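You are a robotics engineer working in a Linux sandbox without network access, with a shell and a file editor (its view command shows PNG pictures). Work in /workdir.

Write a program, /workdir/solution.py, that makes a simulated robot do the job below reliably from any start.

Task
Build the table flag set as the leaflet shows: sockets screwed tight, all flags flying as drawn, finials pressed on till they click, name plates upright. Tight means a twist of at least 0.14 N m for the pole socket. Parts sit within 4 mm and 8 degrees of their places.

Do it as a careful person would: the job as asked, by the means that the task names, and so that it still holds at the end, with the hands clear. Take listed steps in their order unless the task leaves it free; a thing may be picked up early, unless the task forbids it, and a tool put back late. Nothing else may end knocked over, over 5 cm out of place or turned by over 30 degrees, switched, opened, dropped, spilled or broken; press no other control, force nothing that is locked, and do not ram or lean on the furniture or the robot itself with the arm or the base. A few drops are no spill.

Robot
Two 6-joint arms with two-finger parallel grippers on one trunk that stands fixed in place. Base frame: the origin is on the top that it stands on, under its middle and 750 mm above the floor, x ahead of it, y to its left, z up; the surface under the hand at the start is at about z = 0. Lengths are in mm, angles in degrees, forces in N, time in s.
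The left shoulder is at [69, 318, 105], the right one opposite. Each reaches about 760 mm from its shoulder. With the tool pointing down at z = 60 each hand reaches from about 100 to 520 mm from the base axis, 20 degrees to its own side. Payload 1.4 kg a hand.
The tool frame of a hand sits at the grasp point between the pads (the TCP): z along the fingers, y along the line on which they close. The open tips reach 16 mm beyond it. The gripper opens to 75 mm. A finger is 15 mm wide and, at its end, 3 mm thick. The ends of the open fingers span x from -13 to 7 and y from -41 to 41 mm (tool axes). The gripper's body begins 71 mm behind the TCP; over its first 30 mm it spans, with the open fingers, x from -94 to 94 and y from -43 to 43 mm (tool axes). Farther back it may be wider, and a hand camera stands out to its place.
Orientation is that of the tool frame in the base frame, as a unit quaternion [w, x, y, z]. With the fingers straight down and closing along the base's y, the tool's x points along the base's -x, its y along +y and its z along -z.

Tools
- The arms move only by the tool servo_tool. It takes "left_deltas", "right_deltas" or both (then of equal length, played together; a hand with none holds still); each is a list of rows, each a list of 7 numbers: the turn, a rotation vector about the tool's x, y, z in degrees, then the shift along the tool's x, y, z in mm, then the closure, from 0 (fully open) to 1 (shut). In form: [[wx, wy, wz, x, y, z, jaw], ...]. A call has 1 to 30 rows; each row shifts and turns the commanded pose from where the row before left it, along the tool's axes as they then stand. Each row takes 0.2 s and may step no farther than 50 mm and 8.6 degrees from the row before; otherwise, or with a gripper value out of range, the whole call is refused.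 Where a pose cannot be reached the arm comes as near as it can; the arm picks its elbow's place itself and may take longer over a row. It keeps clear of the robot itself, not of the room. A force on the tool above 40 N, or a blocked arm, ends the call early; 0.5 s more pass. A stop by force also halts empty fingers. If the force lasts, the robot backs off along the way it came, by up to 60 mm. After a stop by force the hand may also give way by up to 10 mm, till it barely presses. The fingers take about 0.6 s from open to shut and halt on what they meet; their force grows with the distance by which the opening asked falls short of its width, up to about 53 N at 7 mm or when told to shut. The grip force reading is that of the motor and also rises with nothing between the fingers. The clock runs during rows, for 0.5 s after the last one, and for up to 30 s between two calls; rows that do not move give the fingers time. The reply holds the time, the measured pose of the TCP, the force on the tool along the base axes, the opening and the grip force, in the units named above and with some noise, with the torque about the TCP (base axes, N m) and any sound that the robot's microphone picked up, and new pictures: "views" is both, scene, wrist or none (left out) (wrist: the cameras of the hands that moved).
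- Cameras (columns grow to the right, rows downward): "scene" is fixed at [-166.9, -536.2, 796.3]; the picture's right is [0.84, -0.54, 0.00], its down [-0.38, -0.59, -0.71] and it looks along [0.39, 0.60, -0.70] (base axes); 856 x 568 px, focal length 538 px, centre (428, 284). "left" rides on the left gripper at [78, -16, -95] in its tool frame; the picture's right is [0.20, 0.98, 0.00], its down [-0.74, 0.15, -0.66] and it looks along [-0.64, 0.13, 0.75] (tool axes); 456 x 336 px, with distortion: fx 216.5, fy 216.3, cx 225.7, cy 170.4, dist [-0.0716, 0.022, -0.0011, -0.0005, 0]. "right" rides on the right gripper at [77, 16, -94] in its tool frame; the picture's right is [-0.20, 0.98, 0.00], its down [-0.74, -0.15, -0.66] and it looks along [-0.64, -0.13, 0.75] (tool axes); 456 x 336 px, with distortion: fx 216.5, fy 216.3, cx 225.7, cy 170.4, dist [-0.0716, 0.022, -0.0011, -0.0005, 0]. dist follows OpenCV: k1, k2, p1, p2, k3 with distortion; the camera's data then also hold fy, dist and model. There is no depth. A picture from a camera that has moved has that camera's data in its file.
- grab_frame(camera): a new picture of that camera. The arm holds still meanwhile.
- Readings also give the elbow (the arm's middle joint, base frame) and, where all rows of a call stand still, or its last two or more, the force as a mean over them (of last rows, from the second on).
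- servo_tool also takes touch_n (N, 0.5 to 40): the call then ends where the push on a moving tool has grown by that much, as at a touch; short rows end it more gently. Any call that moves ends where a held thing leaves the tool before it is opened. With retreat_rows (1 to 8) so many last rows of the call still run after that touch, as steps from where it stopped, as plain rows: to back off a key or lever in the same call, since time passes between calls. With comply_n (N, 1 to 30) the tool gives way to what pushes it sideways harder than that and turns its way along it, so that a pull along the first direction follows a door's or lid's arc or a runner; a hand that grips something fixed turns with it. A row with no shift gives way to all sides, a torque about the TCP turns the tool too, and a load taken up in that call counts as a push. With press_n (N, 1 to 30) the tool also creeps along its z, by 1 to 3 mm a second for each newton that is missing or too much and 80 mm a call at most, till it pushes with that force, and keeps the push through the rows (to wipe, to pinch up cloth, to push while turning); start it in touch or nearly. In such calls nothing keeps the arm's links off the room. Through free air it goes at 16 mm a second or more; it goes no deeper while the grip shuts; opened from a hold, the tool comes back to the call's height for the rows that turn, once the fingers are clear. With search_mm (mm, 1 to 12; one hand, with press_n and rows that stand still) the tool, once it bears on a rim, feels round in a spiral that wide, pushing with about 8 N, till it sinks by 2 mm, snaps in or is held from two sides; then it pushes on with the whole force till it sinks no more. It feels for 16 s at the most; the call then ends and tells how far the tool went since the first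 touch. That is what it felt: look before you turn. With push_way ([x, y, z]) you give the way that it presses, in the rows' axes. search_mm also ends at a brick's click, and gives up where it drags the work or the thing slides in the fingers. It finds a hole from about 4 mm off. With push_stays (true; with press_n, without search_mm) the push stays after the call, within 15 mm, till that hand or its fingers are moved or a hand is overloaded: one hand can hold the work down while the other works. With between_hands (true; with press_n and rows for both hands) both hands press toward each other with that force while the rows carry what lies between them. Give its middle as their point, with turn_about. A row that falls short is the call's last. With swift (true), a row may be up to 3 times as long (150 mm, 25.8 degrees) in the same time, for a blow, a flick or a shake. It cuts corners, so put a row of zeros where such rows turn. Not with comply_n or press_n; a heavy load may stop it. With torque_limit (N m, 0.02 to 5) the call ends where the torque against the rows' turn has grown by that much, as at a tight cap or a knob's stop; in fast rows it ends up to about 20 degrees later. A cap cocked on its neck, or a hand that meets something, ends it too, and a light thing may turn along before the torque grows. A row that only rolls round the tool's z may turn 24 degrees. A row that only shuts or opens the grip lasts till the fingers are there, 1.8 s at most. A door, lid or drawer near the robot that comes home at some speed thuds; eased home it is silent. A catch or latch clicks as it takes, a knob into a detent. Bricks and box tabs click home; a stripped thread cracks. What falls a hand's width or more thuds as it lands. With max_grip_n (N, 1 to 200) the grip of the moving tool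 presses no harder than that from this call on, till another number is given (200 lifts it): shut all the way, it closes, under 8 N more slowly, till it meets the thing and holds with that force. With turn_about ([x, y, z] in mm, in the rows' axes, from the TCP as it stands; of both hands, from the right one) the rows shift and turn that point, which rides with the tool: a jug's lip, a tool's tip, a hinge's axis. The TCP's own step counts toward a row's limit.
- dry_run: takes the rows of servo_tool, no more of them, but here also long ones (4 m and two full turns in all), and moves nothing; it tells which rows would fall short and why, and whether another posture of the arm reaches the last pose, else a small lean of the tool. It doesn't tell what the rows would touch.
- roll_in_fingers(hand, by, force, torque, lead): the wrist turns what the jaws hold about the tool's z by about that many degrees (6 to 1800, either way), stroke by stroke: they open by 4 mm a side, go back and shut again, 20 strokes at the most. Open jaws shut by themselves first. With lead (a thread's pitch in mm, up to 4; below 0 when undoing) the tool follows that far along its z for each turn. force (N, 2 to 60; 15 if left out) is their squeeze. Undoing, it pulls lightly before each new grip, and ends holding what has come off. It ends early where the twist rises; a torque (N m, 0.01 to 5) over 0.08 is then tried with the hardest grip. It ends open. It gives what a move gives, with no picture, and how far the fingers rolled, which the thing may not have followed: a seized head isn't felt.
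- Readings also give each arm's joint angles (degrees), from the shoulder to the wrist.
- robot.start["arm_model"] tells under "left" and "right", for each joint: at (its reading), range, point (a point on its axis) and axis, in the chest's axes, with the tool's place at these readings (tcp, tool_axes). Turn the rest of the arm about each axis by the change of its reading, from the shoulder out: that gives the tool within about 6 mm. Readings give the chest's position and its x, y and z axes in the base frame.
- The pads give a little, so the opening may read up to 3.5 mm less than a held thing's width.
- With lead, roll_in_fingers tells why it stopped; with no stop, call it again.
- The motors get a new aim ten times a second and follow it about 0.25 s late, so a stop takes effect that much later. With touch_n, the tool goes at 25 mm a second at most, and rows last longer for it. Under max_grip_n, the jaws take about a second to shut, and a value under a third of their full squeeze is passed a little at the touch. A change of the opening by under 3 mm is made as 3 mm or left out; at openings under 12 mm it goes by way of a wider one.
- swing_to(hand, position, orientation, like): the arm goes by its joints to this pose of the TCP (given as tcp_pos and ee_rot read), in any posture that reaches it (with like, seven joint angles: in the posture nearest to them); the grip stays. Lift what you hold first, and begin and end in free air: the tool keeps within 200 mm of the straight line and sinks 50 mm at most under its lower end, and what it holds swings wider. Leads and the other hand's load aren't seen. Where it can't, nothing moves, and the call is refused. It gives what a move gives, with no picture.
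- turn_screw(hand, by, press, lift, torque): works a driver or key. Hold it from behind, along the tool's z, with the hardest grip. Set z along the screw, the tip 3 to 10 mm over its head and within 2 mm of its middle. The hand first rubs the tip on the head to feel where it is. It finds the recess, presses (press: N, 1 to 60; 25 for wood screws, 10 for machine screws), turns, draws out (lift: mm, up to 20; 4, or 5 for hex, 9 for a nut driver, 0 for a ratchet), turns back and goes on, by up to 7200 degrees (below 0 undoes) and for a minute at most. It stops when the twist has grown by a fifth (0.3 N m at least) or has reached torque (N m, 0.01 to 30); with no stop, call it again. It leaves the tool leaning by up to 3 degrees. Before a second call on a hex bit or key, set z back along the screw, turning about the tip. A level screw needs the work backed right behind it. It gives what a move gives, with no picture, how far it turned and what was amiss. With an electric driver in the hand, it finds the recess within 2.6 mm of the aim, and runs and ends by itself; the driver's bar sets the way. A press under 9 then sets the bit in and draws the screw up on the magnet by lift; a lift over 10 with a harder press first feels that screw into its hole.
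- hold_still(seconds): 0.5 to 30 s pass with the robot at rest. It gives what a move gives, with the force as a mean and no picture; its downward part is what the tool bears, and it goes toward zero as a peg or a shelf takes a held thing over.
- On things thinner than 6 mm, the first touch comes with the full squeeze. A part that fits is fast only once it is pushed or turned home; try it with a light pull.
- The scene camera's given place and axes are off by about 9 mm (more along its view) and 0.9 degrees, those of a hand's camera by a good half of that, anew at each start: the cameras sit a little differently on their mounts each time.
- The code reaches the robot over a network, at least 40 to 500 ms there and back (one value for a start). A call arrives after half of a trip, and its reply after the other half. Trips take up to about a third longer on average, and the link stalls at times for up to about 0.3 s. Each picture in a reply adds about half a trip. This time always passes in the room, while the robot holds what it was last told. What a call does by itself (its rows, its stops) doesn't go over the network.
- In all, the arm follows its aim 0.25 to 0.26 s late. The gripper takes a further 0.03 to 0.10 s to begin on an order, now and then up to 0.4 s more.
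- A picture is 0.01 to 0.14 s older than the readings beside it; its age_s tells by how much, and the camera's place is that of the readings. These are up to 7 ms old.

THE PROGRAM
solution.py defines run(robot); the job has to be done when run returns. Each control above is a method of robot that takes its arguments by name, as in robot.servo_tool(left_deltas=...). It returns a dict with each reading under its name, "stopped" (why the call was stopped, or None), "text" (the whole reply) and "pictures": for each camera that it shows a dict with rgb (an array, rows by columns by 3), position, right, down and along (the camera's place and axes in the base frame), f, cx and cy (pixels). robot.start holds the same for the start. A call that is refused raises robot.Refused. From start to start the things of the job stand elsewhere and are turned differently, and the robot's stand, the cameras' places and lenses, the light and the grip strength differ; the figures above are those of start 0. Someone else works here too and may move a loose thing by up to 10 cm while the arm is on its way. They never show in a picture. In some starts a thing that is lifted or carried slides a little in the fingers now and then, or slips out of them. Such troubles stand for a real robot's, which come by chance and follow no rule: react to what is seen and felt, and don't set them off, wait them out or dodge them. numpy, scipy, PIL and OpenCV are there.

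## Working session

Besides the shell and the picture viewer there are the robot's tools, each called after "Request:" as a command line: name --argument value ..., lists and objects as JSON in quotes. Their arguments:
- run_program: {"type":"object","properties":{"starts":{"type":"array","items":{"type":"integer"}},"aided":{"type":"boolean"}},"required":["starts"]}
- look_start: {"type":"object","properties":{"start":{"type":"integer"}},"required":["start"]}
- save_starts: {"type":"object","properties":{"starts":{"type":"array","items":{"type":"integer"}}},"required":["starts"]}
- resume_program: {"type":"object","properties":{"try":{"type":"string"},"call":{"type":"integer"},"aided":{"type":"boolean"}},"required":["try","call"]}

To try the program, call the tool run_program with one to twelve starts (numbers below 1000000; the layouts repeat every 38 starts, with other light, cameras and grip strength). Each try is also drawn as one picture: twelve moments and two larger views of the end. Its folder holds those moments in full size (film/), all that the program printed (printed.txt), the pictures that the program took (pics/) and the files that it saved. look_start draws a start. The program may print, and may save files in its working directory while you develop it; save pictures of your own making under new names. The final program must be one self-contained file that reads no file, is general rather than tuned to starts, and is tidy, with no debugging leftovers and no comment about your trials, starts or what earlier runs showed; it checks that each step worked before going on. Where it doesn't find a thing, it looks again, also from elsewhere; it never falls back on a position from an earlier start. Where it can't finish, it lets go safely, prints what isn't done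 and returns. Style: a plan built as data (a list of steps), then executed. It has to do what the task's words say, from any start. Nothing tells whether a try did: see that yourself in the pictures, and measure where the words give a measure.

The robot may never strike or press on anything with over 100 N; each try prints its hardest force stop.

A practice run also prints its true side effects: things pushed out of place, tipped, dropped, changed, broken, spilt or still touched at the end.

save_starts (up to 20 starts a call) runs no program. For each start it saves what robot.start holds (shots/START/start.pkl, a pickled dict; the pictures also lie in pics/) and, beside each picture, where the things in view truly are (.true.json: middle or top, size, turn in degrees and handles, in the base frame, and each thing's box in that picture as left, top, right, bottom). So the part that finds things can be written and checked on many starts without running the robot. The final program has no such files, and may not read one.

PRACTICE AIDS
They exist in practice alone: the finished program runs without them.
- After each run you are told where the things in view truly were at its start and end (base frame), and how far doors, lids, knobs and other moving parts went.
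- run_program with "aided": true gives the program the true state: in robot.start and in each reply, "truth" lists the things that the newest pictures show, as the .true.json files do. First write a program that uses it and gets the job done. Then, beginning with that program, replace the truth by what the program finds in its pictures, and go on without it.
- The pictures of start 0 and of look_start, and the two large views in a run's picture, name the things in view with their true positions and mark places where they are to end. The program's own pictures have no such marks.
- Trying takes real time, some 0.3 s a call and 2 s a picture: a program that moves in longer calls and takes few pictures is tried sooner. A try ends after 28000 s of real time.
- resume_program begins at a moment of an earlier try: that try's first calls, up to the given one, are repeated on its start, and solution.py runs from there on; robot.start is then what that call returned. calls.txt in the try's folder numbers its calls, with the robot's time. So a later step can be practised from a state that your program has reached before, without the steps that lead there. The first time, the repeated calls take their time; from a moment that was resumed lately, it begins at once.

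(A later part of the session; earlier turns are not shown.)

```bash
cd /workdir/src && cat l_handling.py
```

```text
# ---------------------------------------------------------------- finding a part again

def look_round(cell, point, distance, count, views=(), **options):
    """The given views of a point and so many more, each from another side."""
    views = list(views)
    for _ in range(count):
        views.append(cell.look_at(point, distance, apart_from=views, **options))
    return views


def alike(one, other, kind):
    """Whether two poses of a kind of thing are about the same."""
    axis = [kind.middle, kind.middle + (0, 0, 15), kind.middle + (15 * (kind.size[X] > kind.size[Y] + 1), 0, 0)]
    return length(carry(one, axis) - carry(other, axis)).max() < 6


def carrier(cell, thing):
    """The board that a thing stands or lies on, if any."""
    feet = carry(thing.pose, thing.kind.corners)
    return next((board for board in cell.all(POLE_BOARD, FLAG_BOARD) if board is not thing and board.distance(feet).min() < 3), None)


def locate(cell, thing):
    """Finds a thing afresh from near, and gives the views. If it is not where it was, the hands look ever farther round."""
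    kind, others, board = thing.kind, cell.others(thing), carrier(cell, thing)
    for _ in range(3):
        spot, views, reach = thing.middle(), [], 10 + 0.4 * kind.size.max()
        for count in (2, 1, 1):
            views = look_round(cell, spot, 150 + 0.4 * kind.size.max(), count, views, skip=[thing])
            known = fit_thing(kind, thing.pose, views, others)
            found = [known] + search(kind, views, spot - reach, spot + reach, others)
            if not any(seen.support > 0.75 for seen in found):
                found += second_opinions(max(found, key=Thing.merit), views, others)
            best = max(found, key=lambda seen: seen.merit() + 0.06 * (seen is known))
            print(f"    {kind.name} scores {best.score:.2f} {best.support:.2f} (known {known.score:.2f} {known.support:.2f}), {length(best.middle() - spot):.1f} mm from where it was, lean {lean(best.pose):.0f}")
            if best.score < 0.2 or best.support > 0.7 and (len(views) > 2 or best.score > SURE and alike(best.pose, thing.pose, kind)):
                break
        if (best.score > 0.6 * SURE and kind.colours or best.support > 0.6) and length(best.middle() - spot) < 2 * reach:
            thing.pose, thing.score = best.pose, best.score
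            return views
        print(f"the {kind.name} is not where it was")
        if board and not kind.colours:
            find_again(cell, board)
            board = None
            continue
        cell.views = look_round(cell, spot, 290, 2)
        found = search(kind, cell.views + views, spot - 170, spot + 170, others)
        if not found or found[0].score < 0.6 * SURE:
            cell.things = others
            try:
                found = find_for_sure(cell, kind, 1, *TABLE)
            finally:
                cell.things = others + [thing]
        thing.pose, cell.views = found[0].pose, []
    raise Trouble(f"the {kind.name} doesn't show clearly")


def move_along(cell, stand, to):
    """Sets the base or a board to a new pose, with all that is on it."""
    change = twist(untwist(to @ inverse(stand.pose)))
    load = cell.mounted.values() if stand is cell.base else [thing for thing in cell.loose(*PARTS) if carrier(cell, thing) is stand]
    for thing in (stand, *load):
        thing.pose = change @ thing.pose


def find_again(cell, stand):
    """Looks for the base or a board that has been moved; a board is taken to have turned the least that its outline allows."""
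    known = stand.pose
    try:
        locate(cell, stand)
    finally:
        found, stand.pose = stand.pose, known
    half_turn = 180 * (stand is not cell.base and abs(wrap(heading(found) - heading(known))) > 90)
    move_along(cell, stand, found @ turn(Z, half_turn))


def sight_stand(cell, stand, views, point):
    """The base or a board as the views show it near a point."""
    def fitted(aside):
        return fit_thing(stand.kind, shift(*stand.pose[:2, 3]) @ turn(Z, heading(stand.pose)) @ shift(*aside), views, cell.others(stand),
                         (3, 3, 0.8, 0.15, 0.15, 0.6), (6, 4, 3, 2), carry(inverse(stand.pose), [point])[0])

    seen = fitted((0, 0))
    if seen.support < 0.75:
        other = max(map(fitted, ((-7, 0), (7, 0), (-15, 0), (15, 0), (0, -7), (0, 7))), key=lambda seen: np.nan_to_num(seen.support))
        seen = other if other.support > seen.support + 0.1 else seen
    print(f"    {stand.kind.name} seen {seen.score:.2f} {seen.support:.2f}", carry(seen.pose @ inverse(stand.pose), [point])[0] - point, offset(seen.pose, stand.pose)[3:])
    return seen


def confirm(cell, thing, view, views):
    """Checks in a new view that a thing is still where the older views showed it, and refines its pose."""
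    slack, others = (1.5, 1.5, 1.5, 3, 3, 3), cell.others(thing)
    seen = fit_thing(thing.kind, thing.pose, [view], others, slack, (4, 3, 2))
    before = thing.pose
    if seen.support < (0.3 if cell.troubles else 0.6) and seen.score < 0.8 * min(thing.score, SURE):
        raise Trouble(f"the {thing.kind.name} has moved ({seen.score:.2f} {seen.support:.2f})")
    thing.pose = fit_thing(thing.kind, thing.pose, [view, *views], others, slack, (3, 2, 2)).pose
    print(f"    confirmed {seen.score:.2f} {seen.support:.2f}", offset(thing.pose, before))


# ---------------------------------------------------------------- taking and setting down

def gripping(arm):
    return -(4.5 if arm.grips.width > 6 else 2.6) < arm.width - arm.grips.width < 2.5


def check_grip(arm):
    """Looks how the held thing sits between the pads, and gives the picture. Cloth is too thin to be felt, so it has to be seen."""
    view, thing = arm.look().moved(np.eye(4), 0.05), arm.held
    empty = arm.width < 1.5
    if empty and arm.grips.width > 3 or fit_grasp(arm, [view]) < 0.35 and empty:
        arm.held, thing.pose = None, shift(z=12 - thing.middle()[Z]) @ thing.pose
        raise Trouble(f"the {thing.kind.name} is not between the fingers")
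    return view


def likely_turns(kind, start, views, angles):
    """The two turns of a pose about its own z, well apart, that go best with the colours in the views."""
    poses = start @ turn(Z, angles)
    scores = agreement(kind, poses, views)
    return [poses[scores.argmax()], poses[np.where(np.abs(wrap(angles - angles[scores.argmax()])) > 14, scores, -9).argmax()]]


def fit_grasp(arm, views):
    """Sets the held thing to where the views show it, and tells how well they do."""
    kind, before, rolls = arm.held.kind, inverse(arm.grasp), arm.grips.rolls
    frame = turn(Y, -np.degrees(np.arctan2(before[X, Z], before[Z, Z])))  # y along the closing line, z along the part
    pivot = carry(arm.grasp, [(-2, 0, 7)])[0] * (not rolls, not rolls, 1)
    views = [view.moved(frame @ inverse(arm.tool), view.sway) for view in views]

    def fitted(start, prior, loose=1.0, aside=np.zeros(6)):
        slack = np.array((1.2 * loose, 0.4, 1.2 * loose, 1, 2.5 * loose, 5 if rolls else 1))
        start = nudge(start @ shift(*pivot), aside) @ shift(*-pivot)
        return fit_outline(kind.drawn, start, views, slack, reaches=(4, 3, 2, 2), prior=prior, pivot=pivot)

    starts = [frame @ before]
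    if rolls:
        starts += likely_turns(kind, starts[0], views, np.arange(-60, 61, 3))
    prior = frame @ inverse(arm.taken)
    fits = [fitted(start, prior @ turn(Z, rolls * heading(inverse(prior) @ start))) for start in starts]
    best = max(fits, key=lambda fit: fit.support * ramp(fit.count, 0, fits[0].count + 1) + 0.03 * (fit is fits[0]))
    start = best.pose
    if best.support < 0.75:
        slides = np.concatenate([np.column_stack(grid((-4, 0, 4), [0], (-8, -4, 0, 4, 8), [0], (-10, 0, 10), [0])),
                                 np.column_stack(grid((-3, 3), [0], (-3, 3), [0], range(30, 331, 25), [0]))])
        slid = max((fitted(start, None, 2, slide) for slide in slides), key=lambda fit: fit.support * min(fit.count / max(best.count, 1), 1))
        if slid.support > best.support + 0.12:
            print(f"the {kind.name} has slid in the fingers ({best.support:.2f})")
            best, arm.taken = slid, inverse(slid.pose) @ frame
    print(f"    in hand: width {arm.width:.1f} support {best.support:.2f} n {best.count}", offset(best.pose @ shift(*pivot), frame @ before @ shift(*pivot)), best.spread)
    arm.grasp = twist(untwist(inverse(best.pose) @ frame))
    arm.held.pose = arm.tool @ inverse(arm.grasp)
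    return best.support


def side_views(cell, arm, earlier):
    """Pictures of the held part's foot from the other hand, placed by where they show this hand.

    One is enough if the last of the earlier views looks at the foot from the side, too."""
    part, views = arm.held, []
    foot, hand = part.pose[:3, 3], gripper_pieces(arm.tool, arm.width)
    solids = [Solid(carry(T, solid.corners), solid.colour) for solid, T in hand + [(solid, part.pose) for solid in part.kind.drawn]]
    slanting = earlier[-1].shows([foot - 10 * UP]) > 0.5 and unit(earlier[-1].camera[:3, 3] - foot)[Z] < 0.8
    cell.busy = arm
    try:
        for _ in range(3):
            view = cell.look_at(foot, 165, skip=[part], square_to=(earlier + views)[-1], elevation=25)
            fit = fit_outline(solids, best_shift(solids, np.eye(4), [view], 10), [view], (3, 3, 3, 0.05, 0.05, 0.05), reaches=(4, 3, 2), pivot=foot)
            print(f"    side view {fit.support:.2f} n {fit.count}", fit.pose[:3, 3], "way", unit(view.camera[:3, 3] - foot))
            view = view.moved(inverse(fit.pose), 0.4)
            view.covers = view.covers + hand
            view.open = np.uint8(255) * view.open_area(2)
            views += [view] * (fit.support > 0.4)
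            if len(views) + slanting >= 2:
                break
    except Trouble as trouble:
        print(trouble)
    try:
        cell.park(cell.other(arm))
    finally:
        cell.busy = None
    return views


def close_on(arm, thing, grips, grasp):
    """Shuts the fingers on a thing that lies about as planned between them; the pads bring it into their middle."""
    arm.set_opening(0, max_grip_n=grips.force)
    arm.grips = grips
    if not gripping(arm):
        width = arm.width
        arm.set_opening(grips.opening)
        raise Trouble(f"the fingers missed the {thing.kind.name} and shut to {width:.0f} mm")
    arm.held, arm.grasp = thing, grasp @ twist(untwist(inverse(thing.pose @ grasp) @ arm.tool) * (1, 0, 1, 0, 1, 0))
    arm.taken = arm.grasp


def let_go(arm):
    arm.held = None
    arm.set_opening(arm.grips.opening)


def withdraw(arm, by=APPROACH):
    arm.glide(arm.tool @ shift(z=-by), 8)


def pick(cell, thing, move, views, rise):
    """Takes a thing and lifts it; if its board comes up with it, both are set back."""
    arm, board = move.arm, carrier(cell, thing)
    cell.go(arm, arm.solve(thing.pose @ move.grasp @ shift(z=-APPROACH)), move.grips.opening)
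    view = arm.look()
    confirm(cell, thing, view, views)
    board_shows = board and sight_stand(cell, board, [view], thing.middle()).support > 0.6
    tool = thing.pose @ move.grasp
    thing.missed += (tool,)
    arm.glide(tool @ shift(z=-19), 8)
    arm.line_up(tool @ shift(z=-10), tool[:3, Z], 1.1)
    arm.glide(tool @ shift(z=move.grips.press), 4)
    print("    pick miss", offset(arm.tool, tool))
    if length(offset(arm.tool, tool)[3:]) > 2.2:
        raise Trouble(f"the hand doesn't get square to the {thing.kind.name}")
    close_on(arm, thing, move.grips, move.grasp)
    taken = arm.tool
    arm.glide(shift(z=rise) @ taken, 8)
    view = check_grip(arm)
    if board_shows and sight_stand(cell, board, [view], taken[:3, 3]).support < 0.3:
        arm.glide(taken, 4)
        let_go(arm)
        cell.lost.add(board)
        raise Trouble(f"the {thing.kind.name} sticks in its {board.kind.name}")
    thing.missed = thing.missed[:-1]


def set_down(cell, move, rise):
    arm = move.arm
    cell.go(arm, arm.solve(shift(z=rise) @ move.goal @ arm.grasp))
    check_grip(arm)
    tool = move.goal @ arm.grasp
    arm.glide(shift(z=14) @ tool, 8)
    arm.line_up(shift(z=5) @ tool, -UP, 1.5, 2)
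    arm.glide(tool, 3)
    print("    set down miss", offset(arm.tool, tool))
    thing = arm.held
    let_go(arm)
    thing.pose = move.resting
    withdraw(arm)


# ---------------------------------------------------------------- getting a part into the right grip

@dataclass
class Errand:
    """A thing that is to get to a goal.

    move(arm, grips, grasps, costs) gives the cheapest Move there, or None. rests are the ways to leave the thing
    on the table between two grips, from the last to the first: its pose, and the leans at which it may be let go."""
    thing: Thing
    grips: tuple
    rise: float
    move: callable
    rests: tuple = ()


LIFT = 35.0


def holds(cell, errand, thing):
    """The ways in which the thing is held or could be taken, as (arm, grips, grasps, costs)."""
    arm = cell.holder(thing)
    if arm:
        return [(arm, arm.grips, arm.grasp[None], np.zeros(1))]
    rise = errand.rise if thing is errand.thing else LIFT
    options = [(arm, grips, *pick_options(cell, arm, thing, grips, rise, [errand.thing])) for arm in cell.arms for grips in errand.grips]
    return [option for option in options if len(option[2])]


def free_spots(cell, thing):
    """Places on the bare table for a thing, far apart, those with most room and nearest to the base first."""
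    room = np.min([other.distance(cell.bare + 5 * UP) for other in cell.others(thing)], 0) - thing.kind.size.max() / 2
    worth = np.minimum(room, 55) - 0.06 * length(cell.bare - cell.base.middle()) - 0.12 * np.abs(cell.bare[:, X] - 290)
    worth[room < 10] = -np.inf
    while np.isfinite(worth.max()):
        spot = cell.bare[worth.argmax()]
        worth[length(cell.bare - spot) < 70] = -np.inf
        yield spot


def resting_moves(cell, thing, options, rest, leans):
    """Moves that leave a thing on the table in a certain way, at one free spot after the other."""
    upright = lean(rest) < 10 and abs(thing.kind.size[X] - thing.kind.size[Y]) < 1
    for spot in itertools.islice(free_spots(cell, thing), 8):
        for yaws in np.split(np.arange(0, 360, 15), 1 if upright else 4):
            yaw, tilt = grid(yaws, leans)
            goals = shift(*spot) @ turn(Z, yaw) @ turn(Y, tilt) @ rest
            goals[:, 2, 3] += 0.5 - carry(goals, thing.kind.corners)[..., 2].min(1)
            move = cheapest(cheapest_move(cell, arm, thing, grips, grasps, costs, goals, (tilt / 12) ** 2, LIFT)
                            for arm, grips, grasps, costs in options)
            if move:
                move.resting = shift(*spot) @ turn(Z, yaw[np.abs(goals - move.goal).sum((1, 2)).argmin()]) @ rest
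                yield move


def next_move(cell, errand, thing, stops):
    """The first move of a cheap way to the goal with at most so many stops on the table, at the cost of the whole way."""
    options = holds(cell, errand, thing)
    found = [cheapest(errand.move(*option) for option in options)]
    for later, (rest, leans) in enumerate(errand.rests[:stops] if options else ()):
        if any(found):
            break
        for move in itertools.islice(resting_moves(cell, errand.thing, options, rest, leans), 8):
            onward = next_move(cell, errand, Thing(thing.kind, move.resting), later)
            if onward:
                move.cost += onward.cost + 3
                found.append(move)
            if len(found) > (3 if thing is errand.thing else 1):
                break
    return cheapest(found)


def easiest(cell, errands):
    """Of the errands for parts that are all alike, the one whose part is in hand, or else the one that costs least."""
    def cost(errand):
        move = next_move(cell, errand, errand.thing, len(errand.rests))
        return (move.cost if move else 50) + 6 * errand.thing.tries

    errands = [errand for errand in errands if cell.holder(errand.thing)] or errands
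    return min(errands, key=cost) if len(errands) > 1 else errands[0]


def fetch(cell, kind, errand_for, k):
    """Gets a part of a kind into a hand, if need be by way of the table, so that it can go to place k; gives that move."""
    for arm in cell.arms:
        if arm.held is not None and arm.held.kind is not kind:
            put_away(cell, arm)
    errand = easiest(cell, [errand_for(cell, thing, k) for thing in cell.loose(kind)])
    thing = errand.thing
    thing.tries += 1
    for _ in range(8):
        holder = cell.holder(thing)
        if not holder:
            views = locate(cell, thing)
            thing.pose = squared_up(thing.pose) if kind in (SOCKET, FINIAL, POLE) else thing.pose
        move = next_move(cell, errand, thing, len(errand.rests))
        if not move:
            raise Trouble(f"no way is found to move the {kind.name}")
        print(f"    move: {move.arm.name} cost {move.cost:.1f} w {move.grips.width} grasp at", move.grasp[:3, 3], f"tilt {180 - lean(move.grasp):.0f} goal", move.goal[:3, 3], f"lean {lean(move.goal):.0f}")
        if not holder:
            pick(cell, thing, move, views, errand.rise)
        elif move.resting is None:
            return move
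        else:
            set_down(cell, move, LIFT)
    raise Trouble(f"the {kind.name} can't be got into a fit grip")


def put_away(cell, arm):
    """Leaves what a hand holds on the table."""
    options = [(arm, arm.grips, arm.grasp[None], np.zeros(1))]
    for rest in arm.held.kind.rests[::-1]:
        for move in resting_moves(cell, arm.held, options, rest, (0, -11, 10, -22, 20)):
            return set_down(cell, move, LIFT)
    raise Trouble(f"there is no place to leave the {arm.held.kind.name}")
```

```bash
cd /workdir/src && cat m_fitting.py n_sockets.py o_poles.py
```

```text
# ---------------------------------------------------------------- bringing a part into its seat

HOVER = 3.0


def seat(cell, place, height):
    return cell.base.pose @ shift(*place, height)


def sight_base(cell, views, point):
    """Sets the base, with all that is on it, to where the views show it near a point."""
    seen = sight_stand(cell, cell.base, views, point)
    if seen.support < 0.45:
        cell.lost.add(cell.base)
        raise Trouble("the base has moved")
    if seen.support > 0:
        move_along(cell, cell.base, seen.pose)


def by_base(cell, view, point):
    """The view, moved so that it shows the base where that is taken to be."""
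    seen = sight_stand(cell, cell.base, [view], point)
    return view.moved(cell.base.pose @ inverse(seen.pose), 0.4) if seen.support > 0.45 else view


def check_seat(cell, kind, k, view=None):
    """Makes sure from two sides that a part is in its seat. One that is found elsewhere counts as loose again."""
    part = cell.mounted[kind, k]
    in_base = inverse(cell.base.pose) @ part.pose

    def misplaced(seen):
        rises = carry(seen, kind.corners)[:, Z] - carry(cell.base.pose @ in_base, kind.corners)[:, Z]
        print("    in seat?", kind.name, rises.max(), (inverse(cell.base.pose @ in_base) @ seen)[:3, 3])
        return np.abs(rises).max() > 4.5 or length((inverse(cell.base.pose @ in_base) @ seen)[:2, 3]) > 5

    if view:
        sight_base(cell, [view], part.pose[:3, 3])
        views = [view, by_base(cell, cell.look_at(part.pose[:3, 3] + 35 * UP, 180, skip=[part], square_to=view, elevation=40), part.pose[:3, 3])]
        seen = fit_thing(kind, part.pose, views, cell.others(part), (1.5, 1.5, 2, 3, 3, 3), (5, 3, 2))
        print(f"    seat support {seen.support:.2f}")
        if seen.support > 0.65 and not misplaced(seen.pose):
            return
    views, found = locate(cell, part), part.pose
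    if length(found[:3, 3] - (cell.base.pose @ in_base)[:3, 3]) < 30:
        sight_base(cell, views, found[:3, 3])
    part.pose = found if misplaced(found) else cell.base.pose @ in_base
    if misplaced(found):
        del cell.mounted[kind, k]
        raise Trouble(f"the {kind.name} is not in its seat")


def sight_top(top, views, part):
    """Sets the top of a pole to where the views show it under a held part; tells whether they fix its place."""
    start = best_shift(top.kind.drawn, top.pose, [view.without([part]) for view in views], 12)
    fit = fit_outline(top.kind.drawn, start, views, (2, 2, 2, 1, 1, 0.1), part.pieces(), (3, 2, 2))
    print(f"    top seen {fit.support:.2f} n {fit.count}", fit.pose[:3, 3] - top.pose[:3, 3], fit.spread[:3], "from foot", fit.pose[:3, 3] - part.pose[:3, 3])
    if fit.support > 0.5:
        top.pose, top.support = pose(top.pose[:3, :3], fit.pose[:3, 3]), fit.support
    return fit.support > 0.5 and fit.spread[:2].max() < 0.7


def likeliest_spot(misses, capture, sight_line):
    """Where a hole most likely is, from its supposed place, after the part has met its rim at these spots.

    The flatter the camera's line of sight, the less it tells about the distance."""
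    steps = np.arange(-8, 8.1, 0.25)
    spots, along = np.dstack(np.meshgrid(steps, steps)), unit(sight_line[:2])
    stretch = np.clip(1.3 * length(sight_line[:2]) / abs(sight_line[Z]), 1, 2.5)
    belief = (1 + (length(spots - (spots @ along)[..., None] * along * (1 - 1 / stretch)) / 2) ** 2) ** -2.5
    for miss in misses:
        belief *= 1 - 0.92 * np.exp(-length((spots - miss) / capture) ** 4)
    return spots.reshape(-1, 2)[cv2.GaussianBlur(belief, (0, 0), sigmaX=2 * capture[0], sigmaY=2 * capture[1]).argmax()]


def insert(cell, move, target, rim, capture, probe, watched=False):
    """Feels the held part into a hole or onto a pin of the target, whose rim lies that high above the move's goal.

    capture is how far off the part may be along the target's x and y, and probe how far below the rim it is sent.
    Where it is to be watched, where its own camera looks too flatly, or after misses, the other hand looks on from the side."""
    arm, part = move.arm, move.arm.held
    at_rim = inverse(target.pose) @ move.goal @ shift(z=rim)

    def tool(height):
        return target.pose @ shift(*aside, height) @ at_rim @ arm.grasp

    def place():
        return (inverse(target.pose) @ part.pose)[:3, 3] - at_rim[:3, 3]

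    def line_up(height, tries):
        arm.line_up(tool(height), -UP, 0.45 * min(capture), tries, inverse(arm.grasp)[:3, 3])

    def take_sight(helped):
        """Looks where the target lies under the part, and gives the line of sight."""
        views = [check_grip(arm)]
        sight_line = (inverse(target.pose) @ views[0].camera)[:3, 3] - at_rim[:3, 3]
        for _ in range(2):
            views += side_views(cell, arm, views) if helped or unit(sight_line)[Z] < 0.5 else []
            if len(views) > 1:
                fit_grasp(arm, views)
                arm.taken = arm.grasp
            if target is cell.base:
                sight_base(cell, views, (target.pose @ at_rim)[:3, 3])
            if target is cell.base or sight_top(target, views, part):
                break
        if target is not cell.base and not target.support > 0.5:
            cell.lost.add(min(cell.all(POLE), key=lambda pole: pole.distance(target.pose[None, :3, 3])))
            raise Trouble("the top of the pole is not to be seen")
        return UP if len(views) > 1 else sight_line

    def peck():
        """Lowers the part, shaking it a little if it stands on the rim, and tells whether it went in."""
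        above = place()
        arm.glide(shift(z=-above[Z] - probe) @ arm.tool, 3)
        first = place()
        if place()[Z] > -0.55 * probe:
            arm.servo(arm.aim + SHAKE)
        print("    peck", aside, "above", above, "reached", first, place(), arm.force)
        misses.append(above[:2])
        return place()[Z] < -0.55 * probe

    aside = np.zeros(2)
    cell.go(arm, arm.postures(tool(HOVER + 14)))
    if target is cell.base:
        sight_base(cell, [check_grip(arm)], (target.pose @ at_rim)[:3, 3])
    for series in range(4):
        aside, misses = np.zeros(2), []
        line_up(HOVER + 4 * (target is not cell.base), 1)
        sight_line = take_sight(watched or series > 0)
        for _ in range(2 + series if target is cell.base else 1 + series // 2):
            aside = likeliest_spot(misses, np.array(capture), sight_line)
            line_up(HOVER, 4)
            if peck():
                return
            arm.glide(tool(HOVER + 6), 5)
    raise Trouble(f"the {part.kind.name} doesn't find its seat")


def push(arm, force):
    """Bears straight down with a force, shaking the joints so that all of it comes through."""
    aim = arm.read + arm.push_offset(arm.joints, force)
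    arm.servo(np.concatenate([np.linspace(arm.aim, aim, int(np.abs(aim - arm.aim).max() / 2) + 4)[1:], aim + 0.6 * SHAKE]))


def lower(arm, rest, within, **options):
    """Slides the held part straight down till it is at about the height of a pose."""
    top, height = arm.tool, rest[2, 3]
    for _ in range(8):
        left = arm.held.pose[2, 3] - height
        print("    lower", left, offset(arm.tool, top), arm.force, arm.reply[arm.name + "_grasp_force"], arm.width)
        if left < within - 2:
            return
        goal = shift(z=arm.tool[2, 3] - top[2, 3] - min(left + 3, 22)) @ top
        arm.glide(goal, 4, **options)
        if arm.tool[2, 3] - goal[2, 3] > 8:
            break
    if arm.held.pose[2, 3] - height > within:
        raise Trouble(f"the {arm.held.kind.name} sticks on its way down")


# ---------------------------------------------------------------- sockets

ROUND = np.arange(0, 360, 15)
SOCKET_GRIPS = Grips(SOCKET, 17.3, 31, 25, lambda x, height, tilt, depth: ((height - 29) / 7) ** 2 + (tilt / 60) ** 2 + ((depth - 6) / 7) ** 2
                     + 4 * ramp(height - overhang(90 - np.abs(tilt), depth), 20.5, 14.5),
                     [0], (22, 26, 30, 34), ROUND, np.arange(-135, 136, 7.5), (2, 6, 9.5, 12.5))
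SOCKET_END_GRIPS = Grips(SOCKET, 38, 50, 25, lambda x, height, tilt, depth: 2 + ((depth - 6) / 7) ** 2,
                         [0], [0], (0, 180), np.arange(-180, 180, 7.5), (2, 6, 9.5), shift(z=19) @ turn(X, 90))
SOCKET_RESTS = ((SOCKET.rests[0], (0, 8, -8, 15, -15, 22, -22, 28, -28)), (SOCKET.rests[1], (0, -11, 10, -22, 20)))
SOCKET_SEATED = 22.0
STROKE_STEP = 7.5
THREAD_TURNS = 5.3
TIGHT = 0.24  # N m, well above what is asked


def socket_errand(cell, socket, k):
    def move(arm, grips, grasps, costs):
        fit = (lean(grasps) > 115) & (grips is SOCKET_GRIPS)
        return cheapest_move(cell, arm, socket, grips, grasps[fit], costs[fit], all_round(seat(cell, STUDS[k], SOCKET_SEATED)), 0, LIFT)

    return Errand(socket, (SOCKET_GRIPS, SOCKET_END_GRIPS), LIFT, move, SOCKET_RESTS)


def place_socket(cell, k):
    move = fetch(cell, SOCKET, socket_errand, k)
    socket = move.arm.held
    move.goal = seat(cell, STUDS[k], SOCKET_SEATED) @ turn(Z, heading(inverse(cell.base.pose) @ move.goal))
    insert(cell, move, cell.base, STUD_TOP + 1.5 - SOCKET_SEATED, (1.4, 1.4), 7)
    push(move.arm, 4)
    print("    pushed to", (inverse(seat(cell, STUDS[k], 0)) @ socket.pose)[:3, 3])
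    let_go(move.arm)
    socket.pose, cell.mounted[SOCKET, k] = seat(cell, STUDS[k], SOCKET_SEATED + 2), socket
    withdraw(move.arm, 30)


def best_stroke(cell, socket):
    """The arm, and the tool's poses in the socket's frame, for a long clockwise stroke with the tool near upright."""
    choices = []
    for arm, tilt in itertools.product(cell.arms, (0, 12, -12, 25, -25, 40, 55)):
        grasps = turn(Z, np.arange(720, 0, -STROKE_STEP)) @ shift(z=31) @ turn(Y, 180 - tilt) @ shift(2.5, 0, -6)
        tools = socket.pose @ grasps
        costs = reach_costs(arm, tools, 10)
        near = np.isfinite(costs)
        costs[near] += room_costs(cell.space(arm, work_hand(arm, SOCKET_GRIPS), [socket]), tools[near], 10)
        for rows, first in itertools.product(range(5, 28, 2), range(len(grasps) // 2)):
            choices.append((60 / rows + abs(tilt) / 12 + 0.6 * costs[first:first + rows].mean(), arm, grasps[first:first + rows]))
    cost, arm, grasps = min(choices, key=lambda choice: choice[0])
    if not np.isfinite(cost):
        raise Trouble("no hand gets round the socket")
    return arm, grasps


def screw_socket(cell, k):
    """Turns the socket stroke by stroke till it seats, and on with the hardest grip till strokes end early at a high twist, again and again."""
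    socket = cell.mounted[SOCKET, k]
    arm, grasps = best_stroke(cell, socket)
    print("    stroke", arm.name, len(grasps), 180 - lean(grasps[0]))
    arm.grips, turned, halts = SOCKET_GRIPS, 0, []

    def round_socket(angles):
        return arm.postures(socket.pose @ turn(Z, -np.asarray(angles)) @ grasps[0])

    cell.go(arm, arm.postures(socket.pose @ grasps[0] @ shift(z=-30)), SOCKET_GRIPS.opening)
    sight_base(cell, [arm.look()], socket.pose[:3, 3])
    arm.glide(socket.pose @ grasps[0], 8)
    while True:
        hard = any(halts[-2:]) or turned > THREAD_TURNS * 360
        arm.settle(round_socket(0))
        arm.set_opening(0, max_grip_n=200 if hard else 20)
        if not gripping(arm) or turned > (THREAD_TURNS + 2) * 360:
            raise Trouble("the socket doesn't screw onto its stud")
        aims, arm.way = arm.aims_for(round_socket(np.arange(2, 45, 2) if any(halts[-1:]) else STROKE_STEP * np.arange(1, len(grasps))))
        stop = arm.drive(aims, torque_limit=TIGHT if hard else 0.15)
        stroke = wrap(-heading(inverse(socket.pose) @ arm.tool @ inverse(grasps[0])) - 120) + 120
        print(f"    turned {stroke:.0f} stop {bool(stop)} w {arm.width:.1f}", arm.reply[arm.name + "_wrist_torque"], (inverse(socket.pose) @ arm.tool @ inverse(grasps[0]))[:3, 3])
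        arm.set_opening(SOCKET_GRIPS.opening)
        halts.append(bool(stop) * (1 + (hard and stroke < 35) + 2 * (hard and stroke < 16)))
        if sum(halts[-4:]) >= 6:
            break
        turned += max(stroke, 30)
        arm.follow(round_socket(np.linspace(stroke, 0, int(abs(stroke) / 8) + 2)[1:]))
        if len(halts) % 3 == 0:
            sight_base(cell, [arm.look()], socket.pose[:3, 3])
    socket.pose = seat(cell, STUDS[k], SOCKET_SEATED)
    withdraw(arm, 30)


def fit_socket(cell, k):
    if (SOCKET, k) in cell.mounted:
        check_seat(cell, SOCKET, k)
    else:
        place_socket(cell, k)
    screw_socket(cell, k)


# ---------------------------------------------------------------- poles

POLE_GRIPS = Grips(POLE, 7.7, 24, 30, lambda x, height, tilt, depth: ((height - 60) / 45) ** 2 + ((abs(tilt) - 55) / 40) ** 2 + ((depth - 5) / 7) ** 2 + (tilt > 0),
                   [0], (48, 56, 64, 100, 120, 140), ROUND, np.arange(-130, 131, 10), (2, 6, 10))
POLE_SEATED = 36.0
COLLAR_TOP, POLE_TOP = POLE_SEATED + 83, POLE_SEATED + 158


def pole_errand(cell, pole, k):
    def move(arm, grips, grasps, costs):
        return cheapest_move(cell, arm, pole, grips, grasps, costs, all_round(seat(cell, STUDS[k], POLE_SEATED)), 0, 40)

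    return Errand(pole, (POLE_GRIPS,), 40, move)


def place_pole(cell, k):
    if (POLE, k) in cell.mounted:
        return check_seat(cell, POLE, k)
    move = fetch(cell, POLE, pole_errand, k)
    arm, pole = move.arm, move.arm.held
    insert(cell, move, cell.base, SOCKET_SEATED + 38 - POLE_SEATED, (1.3, 1.3), 10)
    lower(arm, seat(cell, STUDS[k], POLE_SEATED), 4)
    let_go(arm)
    pole.pose, cell.mounted[POLE, k] = seat(cell, STUDS[k], POLE_SEATED), pole
    withdraw(arm)
    check_seat(cell, POLE, k, arm.look())
```

```bash
cd /workdir/src && cat p_flags.py q_finials.py r_plates.py s_plan.py
```

```text
# ---------------------------------------------------------------- flags

def both_ways(angles):
    return np.outer((1, -1), angles).ravel()


SLEEVE_GRIPS = Grips(FLAGS[0], 14.6, 28, 20, lambda x, height, tilt, depth: ((height - 30) / 20) ** 2 + ((abs(tilt) - 65) / 50) ** 2 + ((depth - 6) / 7) ** 2,
                     [0], (22, 36, 48), ROUND, both_ways(range(30, 151, 10)), (4, 9), rolls=True)
PINCH_GRIPS = Grips(FLAGS[0], 14.6, 22, 20, lambda x, height, tilt, depth: 8 / np.maximum(overhang(tilt, depth), 0.1) + ((height - 30) / 20) ** 2 + ((abs(tilt) - 90) / 16) ** 2,
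                    [0], (18, 30, 42), both_ways([*range(52, 73, 4), *range(108, 129, 4)]), both_ways(range(70, 111, 10)), np.arange(11.5, 16, 0.7), press=2.5, rolls=True)
CLOTH_GRIPS = Grips(FLAGS[0], 1.2, 18, 20, lambda x, height, tilt, depth: 1 + ((x - 30) / 35) ** 2 + ((abs(tilt) - 55) / 60) ** 2,
                    (25, 50, 78), (14, 30, 46), (0, 180), np.arange(-170, 171, 10), (8,))
FLAG_END_GRIPS = Grips(FLAGS[0], 60, 72, 15, lambda x, height, tilt, depth: 2 + ((depth - 8) / 7) ** 2,
                       [0], [0], (0, 180), np.arange(-180, 180, 7.5), (6, 9.5, 12), shift(z=30) @ turn(X, 90))
FLAG_RESTS = tuple((lying, (0, -10, 10)) for lying in FLAGS[0].rests[1:])
CLOTH_TOP = COLLAR_TOP + 58


def free_swing(cell, flag, k):
    """The angles from the base's x, to either side, at which a flag can hang on its pole and still be swung home."""
    angles = np.arange(0, 360, 10)
    balls = moved_balls(seat(cell, STUDS[k], COLLAR_TOP) @ turn(Z, angles), flag.kind.balls)
    free = gap_to_things(balls, cell.others(flag, cell.mounted[POLE, k])) > 2
    return np.r_[0, angles[1:][np.cumprod(free[1:]) > 0], -angles[1:][np.cumprod(free[:0:-1]) > 0]]


def flag_errand(cell, flag, k):
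    yaws = np.unique(wrap(free_swing(cell, flag, k)))
    goals = seat(cell, STUDS[k], COLLAR_TOP) @ turn(Z, yaws)

    def move(arm, grips, grasps, costs):
        return None if grips is FLAG_END_GRIPS else cheapest_move(
            cell, arm, flag, grips, grasps, costs, goals, (yaws != 0) + np.abs(yaws) / 70, POLE_TOP - COLLAR_TOP + 17)

    return Errand(flag, (SLEEVE_GRIPS, PINCH_GRIPS, CLOTH_GRIPS, FLAG_END_GRIPS), 40, move, FLAG_RESTS)


def covered(cell, flag):
    """Whether another loose flag lies on this one."""
    others = [other for other in cell.loose(*FLAGS) if other is not flag]
    rising = moved_balls(shift(z=np.array([10, 20, 30])) @ flag.pose, flag.kind.balls)
    return not cell.holder(flag) and gap_to_things(rising, others).min() < -0.5


def hang_flag(cell, k):
    flag = cell.all(FLAGS[k])[0]
    if covered(cell, flag) and not cell.troubles:
        raise Trouble(f"the {flag.kind.name} lies under another")
    move = fetch(cell, FLAGS[k], flag_errand, k)
    arm = move.arm
    print("    flag yaw", heading(inverse(cell.base.pose) @ move.goal), arm.grips.width, arm.grips.opening)
    insert(cell, move, Thing(BARE_TOP, seat(cell, STUDS[k], POLE_TOP)), POLE_TOP - COLLAR_TOP, (1.3, 1.3), 10, watched=True)
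    lower(arm, seat(cell, STUDS[k], COLLAR_TOP), 5, max_grip_n=4)
    let_go(arm)
    flag.pose, cell.mounted[flag.kind, k] = seat(cell, STUDS[k], COLLAR_TOP) @ turn(Z, heading(inverse(cell.base.pose) @ flag.pose)), flag
    withdraw(arm)


def sight_flag(cell, k):
    """Finds how a flag hangs on its pole, and gives its angle from the base's x."""
    flag, pole = cell.mounted[FLAGS[k], k], cell.mounted[POLE, k]
    hung = seat(cell, STUDS[k], COLLAR_TOP) @ turn(Z, heading(inverse(cell.base.pose) @ flag.pose))
    views, others = [], cell.others(flag, pole)
    for count in (2, 1, 1):
        views = look_round(cell, carry(hung, [(35, 0, 40)])[0], 190, count, views, skip=[flag, pole], elevation=50)
        best = max((fit_thing(flag.kind, start, views, others, (1.5, 1.5, 1, 1.2, 1.2, 8), pivot=(0, 0, 0))
                    for start in [hung] + likely_turns(flag.kind, hung, views, np.arange(0, 360, 4))), key=lambda seen: seen.score + seen.support)
        print(f"    flag seen {best.score:.2f} {best.support:.2f}", untwist(inverse(seat(cell, STUDS[k], COLLAR_TOP)) @ best.pose))
        if best.support > 0.6:
            break
    if not best.support > 0.4:
        check_seat(cell, flag.kind, k)
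        raise Trouble(f"the {flag.kind.name} is not to be seen on its pole")
    flag.pose = best.pose
    return heading(inverse(cell.base.pose) @ flag.pose)


def pushing_poses(axis, postures, radius, angles, way):
    """For each posture of the shut fingers, the tool's poses as their tips touch a cloth that hangs at these angles round an axis."""
    tips = moved_balls(postures, gripper_balls(1, 0)[:2 * len(FINGER_BALLS)])
    sunk = -13 - (tips[..., 2] - tips[..., 3]).min(-1)
    tips[..., 2] += sunk[:, None]
    dipped = np.sqrt(np.maximum(tips[..., 3] ** 2 - np.maximum(tips[..., 2], 0) ** 2, 0))
    cloths = axis @ turn(Z, angles)
    ahead = way * cloths[:, :3, Y]
    reach = np.where(dipped[..., None] > 0, tips[..., :3] @ ahead.T + dipped[..., None], -np.inf).max(1) + 0.6
    middle = np.average(tips[..., :3], 1, np.broadcast_to(dipped[..., None], tips[..., :3].shape)) @ cloths[:, :3, X].T
    places = cloths[:, :3, 3] + (radius - middle)[..., None] * cloths[:, :3, X] - reach[..., None] * ahead + sunk[:, None, None] * UP
    return pose(postures[:, None, :3, :3], places)


def best_push(cell, k, start, end):
    """An arm and a path of its tool that push the cloth from one angle round to another, or else half of the way."""
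    flag, axis, way = cell.mounted[FLAGS[k], k], seat(cell, STUDS[k], CLOTH_TOP), np.sign(end - start)
    axis[:2, 3] = flag.at(0, 0, 52)[:2] if abs(start) < 30 else cell.mounted[POLE, k].at(0, 0, 135)[:2]
    towards, tilt, roll = grid(np.arange(0, 360, 20), (10, 20, 30, 42, 55), np.arange(0, 360, 30))
    postures, choices = turn(Z, towards) @ turn(Y, 180 - tilt) @ turn(Z, roll), []
    for share, radius, arm in itertools.product((1, 0.5), (72, 55, 38), cell.arms):
        if choices and share < 1:
            break
        ends = start - 12 * way, start + share * (end - start)
        tools = pushing_poses(axis, postures, radius, np.linspace(*ends, int(abs(ends[1] - ends[0]) / 25) + 2), way)
        costs = tilt / 25 + (72 - radius) / 12 + reach_costs(arm, tools.reshape(-1, 4, 4), 25).reshape(tools.shape[:2]).max(1)
        hopeful, costs = cheap_first(np.arange(len(tools)), costs, 40)
        space = cell.space(arm, arm.hand(0), [flag])
        space.things.append(obstacle("sleeve", flag.kind.solids[:1], flag.pose))
        costs += room_costs(space, tools[hopeful].reshape(-1, 4, 4), 25).reshape(len(hopeful), tools.shape[1]).max(1)
        if np.isfinite(costs).any():
            angles = ends[0] + (ends[1] - ends[0]) * np.r_[0, eased(int(abs(ends[1] - ends[0]) / 3) + 3)]
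            choices.append((costs.min(), arm, pushing_poses(axis, postures[hopeful[[costs.argmin()]]], radius, angles, way)[0]))
    if not choices:
        raise Trouble(f"no finger gets to the {flag.kind.name}")
    return min(choices, key=lambda choice: choice[0])[1:]


def fly_flag(cell, k):
    """Swings a flag round its pole with a fingertip till it flies along the base, and tells how many pushes that took."""
    flag, end = cell.mounted[FLAGS[k], k], None
    for count in range(8):
        angle = sight_flag(cell, k)
        if abs(angle) < max(2.2, 0.7 * count):
            return count
        end = 0 if end is None or abs(angle) > 8 else np.clip(end - 0.8 * angle, -5, 5)
        swing = free_swing(cell, flag, k)
        if not swing.min() - 20 < angle < swing.max() + 20:
            angle -= np.sign(angle) * 360
        arm, tools = best_push(cell, k, angle, end)
        print("    push", arm.name, angle, 180 - lean(tools[0]), len(tools))
        cell.go(arm, arm.postures(shift(z=25) @ tools[0]), 0)
        arm.glide(tools[0], 6)
        arm.follow(arm.postures(tools[1:]))
        print("    pushed", offset(arm.tool, tools[-1]))
        arm.glide(shift(*(6 * unit(tools[-2, :3, 3] - tools[-1, :3, 3]) + 2 * UP)) @ arm.tool, 4)
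        arm.glide(shift(z=28) @ arm.tool, 8)
        flag.pose = seat(cell, STUDS[k], COLLAR_TOP)
    raise Trouble(f"the {flag.kind.name} doesn't stay along the base")


def fit_flag(cell, k):
    if (FLAGS[k], k) not in cell.mounted:
        hang_flag(cell, k)
    fly_flag(cell, k)


def check_flags(cell):
    """Looks at every flag again, and sets right those that have been brushed aside."""
    for _ in range(3):
        if not sum(fly_flag(cell, k) for k in (2, 1, 0)):
            return
    raise Trouble("the flags don't all stay along the base")


# ---------------------------------------------------------------- finials

FINIAL_GRIPS = Grips(FINIAL, 15.2, 27, 25, lambda x, height, tilt, depth: ((height - 10) / 4) ** 2 + (tilt / 60) ** 2 + ((depth - 7) / 7) ** 2,
                     [0], (7, 9.5, 12), ROUND, np.arange(-135, 136, 7.5), (3, 6, 9.5, 11, 12.5))
FINIAL_END_GRIPS = Grips(FINIAL, 27.5, 40, 10, lambda x, height, tilt, depth: 2 + ((depth - 6) / 7) ** 2,
                         [0], [0], (0, 180), np.arange(-180, 180, 7.5), (6, 9.5, 12), shift(z=13.75) @ turn(X, 90))
FINIAL_RESTS = ((FINIAL.rests[0], (0, 8, -8, 15, -15)), (FINIAL.rests[1], (0, -11, 10, -22, 20)))
FINIAL_SEATED = POLE_TOP - 9
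PRESSES = (9, 15, 20, 24, 27, 30, 33)


def lowest_tip(grasps, width):
    """How low the fingers reach beside the part that they hold, in its frame."""
    tips = moved_balls(grasps, gripper_balls(1, width)[:2 * len(FINGER_BALLS)])
    return np.where(length(tips[..., :2]) < width / 2 + 4, tips[..., 2] - tips[..., 3], 99).min(-1)


def leaning_top(cell, k):
    """Where a pole's top is to be expected: the weight of the cloth tips it a little in its socket."""
    return seat(cell, STUDS[k], POLE_TOP) @ shift(x=3.5)


def finial_errand(cell, finial, k):
    goals = all_round(leaning_top(cell, k) @ shift(z=FINIAL_SEATED - POLE_TOP))

    def move(arm, grips, grasps, costs):
        fit = (lean(grasps) > 100) & (lowest_tip(grasps, grips.width) > -2) & (grips is FINIAL_GRIPS)
        return cheapest_move(cell, arm, finial, grips, grasps[fit], costs[fit], goals, 0, LIFT, force=27)

    return Errand(finial, (FINIAL_GRIPS,), LIFT, move, FINIAL_RESTS)


def press_finial(cell, k):
    """Puts a finial on a pole and presses ever harder till it is heard to click."""
    if (FINIAL, k) in cell.mounted:
        return
    move = fetch(cell, FINIAL, finial_errand, k)
    arm, finial = move.arm, move.arm.held
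    arm.heard = ""
    insert(cell, move, Thing(CLAD_TOP, leaning_top(cell, k)), POLE_TOP - FINIAL_SEATED, (1.2, 1.2), 8, watched=True)
    arm.set_opening(0, max_grip_n=200)
    entered = arm.tool[:3, 3]
    for force in PRESSES:
        if "snap" in arm.heard or length(arm.tool[:3, 3] - entered) > 16:
            break
        push(arm, force)
        print("    press", force, arm.tool[:3, 3] - entered, arm.force, arm.width, arm.heard)
    push(arm, 0)
    if "snap" not in arm.heard:
        arm.glide(shift(z=20) @ arm.tool, 4)
        raise Trouble("the finial doesn't click")
    arm.settle(arm.solve(pose(arm.tool[:3, :3], entered - 2.5 * UP)))
    let_go(arm)
    finial.pose, cell.mounted[FINIAL, k] = leaning_top(cell, k) @ shift(z=FINIAL_SEATED - POLE_TOP), finial
    withdraw(arm)


# ---------------------------------------------------------------- name plates

PLATE_GRIPS = Grips(PLATES[0], 3.8, 18, 45, lambda x, height, tilt, depth: (x / 25) ** 2 + (tilt / 50) ** 2,
                    (-28, -14, 0, 14, 28), [25], (0, 180), np.arange(-80, 81, 10), [8])
PLATE_SEATED = 22.0
DIP = 7.0  # degrees by which a plate's first corner goes ahead


def plate_errand(cell, plate, k):
    back, half_turn = grid((0, 3, 5.5, 8, 11), (0, 180))
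    goals = seat(cell, SLOTS[k], SLOT_TOP) @ turn(X, back) @ shift(z=PLATE_SEATED - SLOT_TOP) @ turn(Z, half_turn)

    def move(arm, grips, grasps, costs):
        return cheapest_move(cell, arm, plate, grips, grasps, costs, goals, (back / 6) ** 2, LIFT)

    return Errand(plate, (PLATE_GRIPS,), LIFT, move)


def stand_plate(cell, k):
    """Dips one corner of a name plate into its slot, slides it to the slot's end, and lowers the other corner."""
    if (PLATES[k], k) in cell.mounted:
        return check_seat(cell, PLATES[k], k)
    move = fetch(cell, PLATES[k], plate_errand, k)
    arm, plate, level = move.arm, move.arm.held, inverse(cell.base.pose) @ move.goal
    corner = np.sign((arm.grasp @ arm.build.camera)[X, 3]) * np.array([45, 0, 0])

    def dipped(along, height, angle):
        return cell.base.pose @ level @ shift(*corner + along * unit(corner) + height * UP) @ turn(Y, np.sign(corner[X]) * angle) @ shift(*-corner)

    move.goal = dipped(-8, 0, DIP)
    insert(cell, move, cell.base, SLOT_TOP - PLATE_SEATED, (5, 1.3), 6)
    for stop in ((3.5, 0, DIP), (3.5, 0, 2), (2.5, -5, 0)):
        arm.glide(dipped(*stop) @ arm.grasp, 3)
    push(arm, 4)
    print("    pushed to", untwist(inverse(seat(cell, SLOTS[k], 0)) @ plate.pose))
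    if plate.pose[2, 3] > seat(cell, SLOTS[k], PLATE_SEATED)[2, 3] + 2.5:
        raise Trouble(f"the {plate.kind.name} doesn't go down into its slot")
    push(arm, 0)
    let_go(arm)
    plate.pose, cell.mounted[plate.kind, k] = seat(cell, SLOTS[k], PLATE_SEATED), plate
    withdraw(arm)
    check_seat(cell, plate.kind, k, arm.look())


# ---------------------------------------------------------------- the plan

@dataclass(eq=False)
class Step:
    """One piece of the job, and the kind of part and the place that it is about.

    Stages come in the leaflet's order; within a stage, the order is free."""
    stage: int
    text: str
    action: callable
    kind: Kind = None
    place: int = None
    done: bool = False
    troubles: int = 0


def make_plan():
    places = list(enumerate(("China", "office", "Germany")))
    return [Step(0, "look round", survey),
            Step(1, "find the parts", take_stock),
            *(Step(2, f"screw the {name} socket tight", fit_socket, SOCKET, k) for k, name in places),
            *(Step(3, f"stand the {name} pole in its socket", place_pole, POLE, k) for k, name in places),
            *(Step(4, f"fly the {name} flag", fit_flag, FLAGS[k], k) for k, name in places[::-1]),
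            *(Step(5, f"press on the {name} finial", press_finial, FINIAL, k) for k, name in places),
            *(Step(6, f"stand the {kind.name} in its slot", stand_plate, kind, k) for k, kind in enumerate(PLATES)),
            Step(7, "check that all flags still fly as drawn", check_flags)]


MOST_TROUBLES = 6


def attempt(robot, text, action, *arguments):
    """Does something, and tells whether it worked."""
    try:
        action(*arguments)
        return True
    except (Trouble, robot.Refused, ArithmeticError, LookupError, ValueError) as trouble:
        print(f"{text}: {trouble}")
        return False


def back_off(cell, arm):
    """Takes a hand out of its work, the way it came, and sees what it still holds."""
    tight = cell.space(arm).clearance(arm.joints)[0] < 8
    if arm.held is not None and gripping(arm):
        if tight:
            arm.glide(shift(z=np.clip(arm.arrived[2, 3] - arm.tool[2, 3], 12, 100)) @ arm.tool, 4)
    elif tight:
        if arm.held is None and arm.opening == 0 and arm.width > 3:
            let_go(arm)
        withdraw(arm, 30)
    if arm.held is not None:
        check_grip(arm)


def recover(cell, afresh):
    """Gets ready for another try after trouble; to begin afresh, the hands put down what they hold."""
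    cell.busy = None
    for arm in cell.arms:
        attempt(cell.robot, "back off", back_off, cell, arm)
    for thing in list(cell.lost):
        seats = [place for place, part in cell.mounted.items() if part is thing]
        attempt(cell.robot, f"find the {thing.kind.name}", *((check_seat, cell, *seats[0]) if seats else (find_again, cell, thing)))
    cell.lost.clear()
    for arm in cell.arms:
        if arm.held is not None and afresh(arm.held):
            attempt(cell.robot, "put the part down", put_away, cell, arm)


def open_steps(cell, steps):
    """The steps still to do, the next one first. A part that has left its seat opens its step again."""
    held = [arm.held.kind for arm in cell.arms if arm.held]
    return sorted((step for step in steps if not step.done or step.kind and (step.kind, step.place) not in cell.mounted),
                  key=lambda step: (step.stage, step.kind not in held, step.troubles))


def carry_out(cell, steps):
    while (step := next(iter(open_steps(cell, steps)), None)) and step.troubles < MOST_TROUBLES:
        cell.troubles = step.troubles
        step.done = attempt(cell.robot, step.text, step.action, cell, *[step.place] * bool(step.kind))
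        if not step.done:
            step.troubles += 1
            recover(cell, lambda part: step.troubles % 2 == 0 and len(part.kind.rests) > 1)


def clear_hands(cell):
    recover(cell, lambda part: True)
    for arm in cell.arms:
        attempt(cell.robot, "park", cell.park, arm)


def run(robot):
    cell, steps = Cell(robot), make_plan()
    carry_out(cell, steps)
    clear_hands(cell)
    left = [step.text for step in open_steps(cell, steps)]
    print("not done: " + "; ".join(left) if left else "the flag set is built")
```

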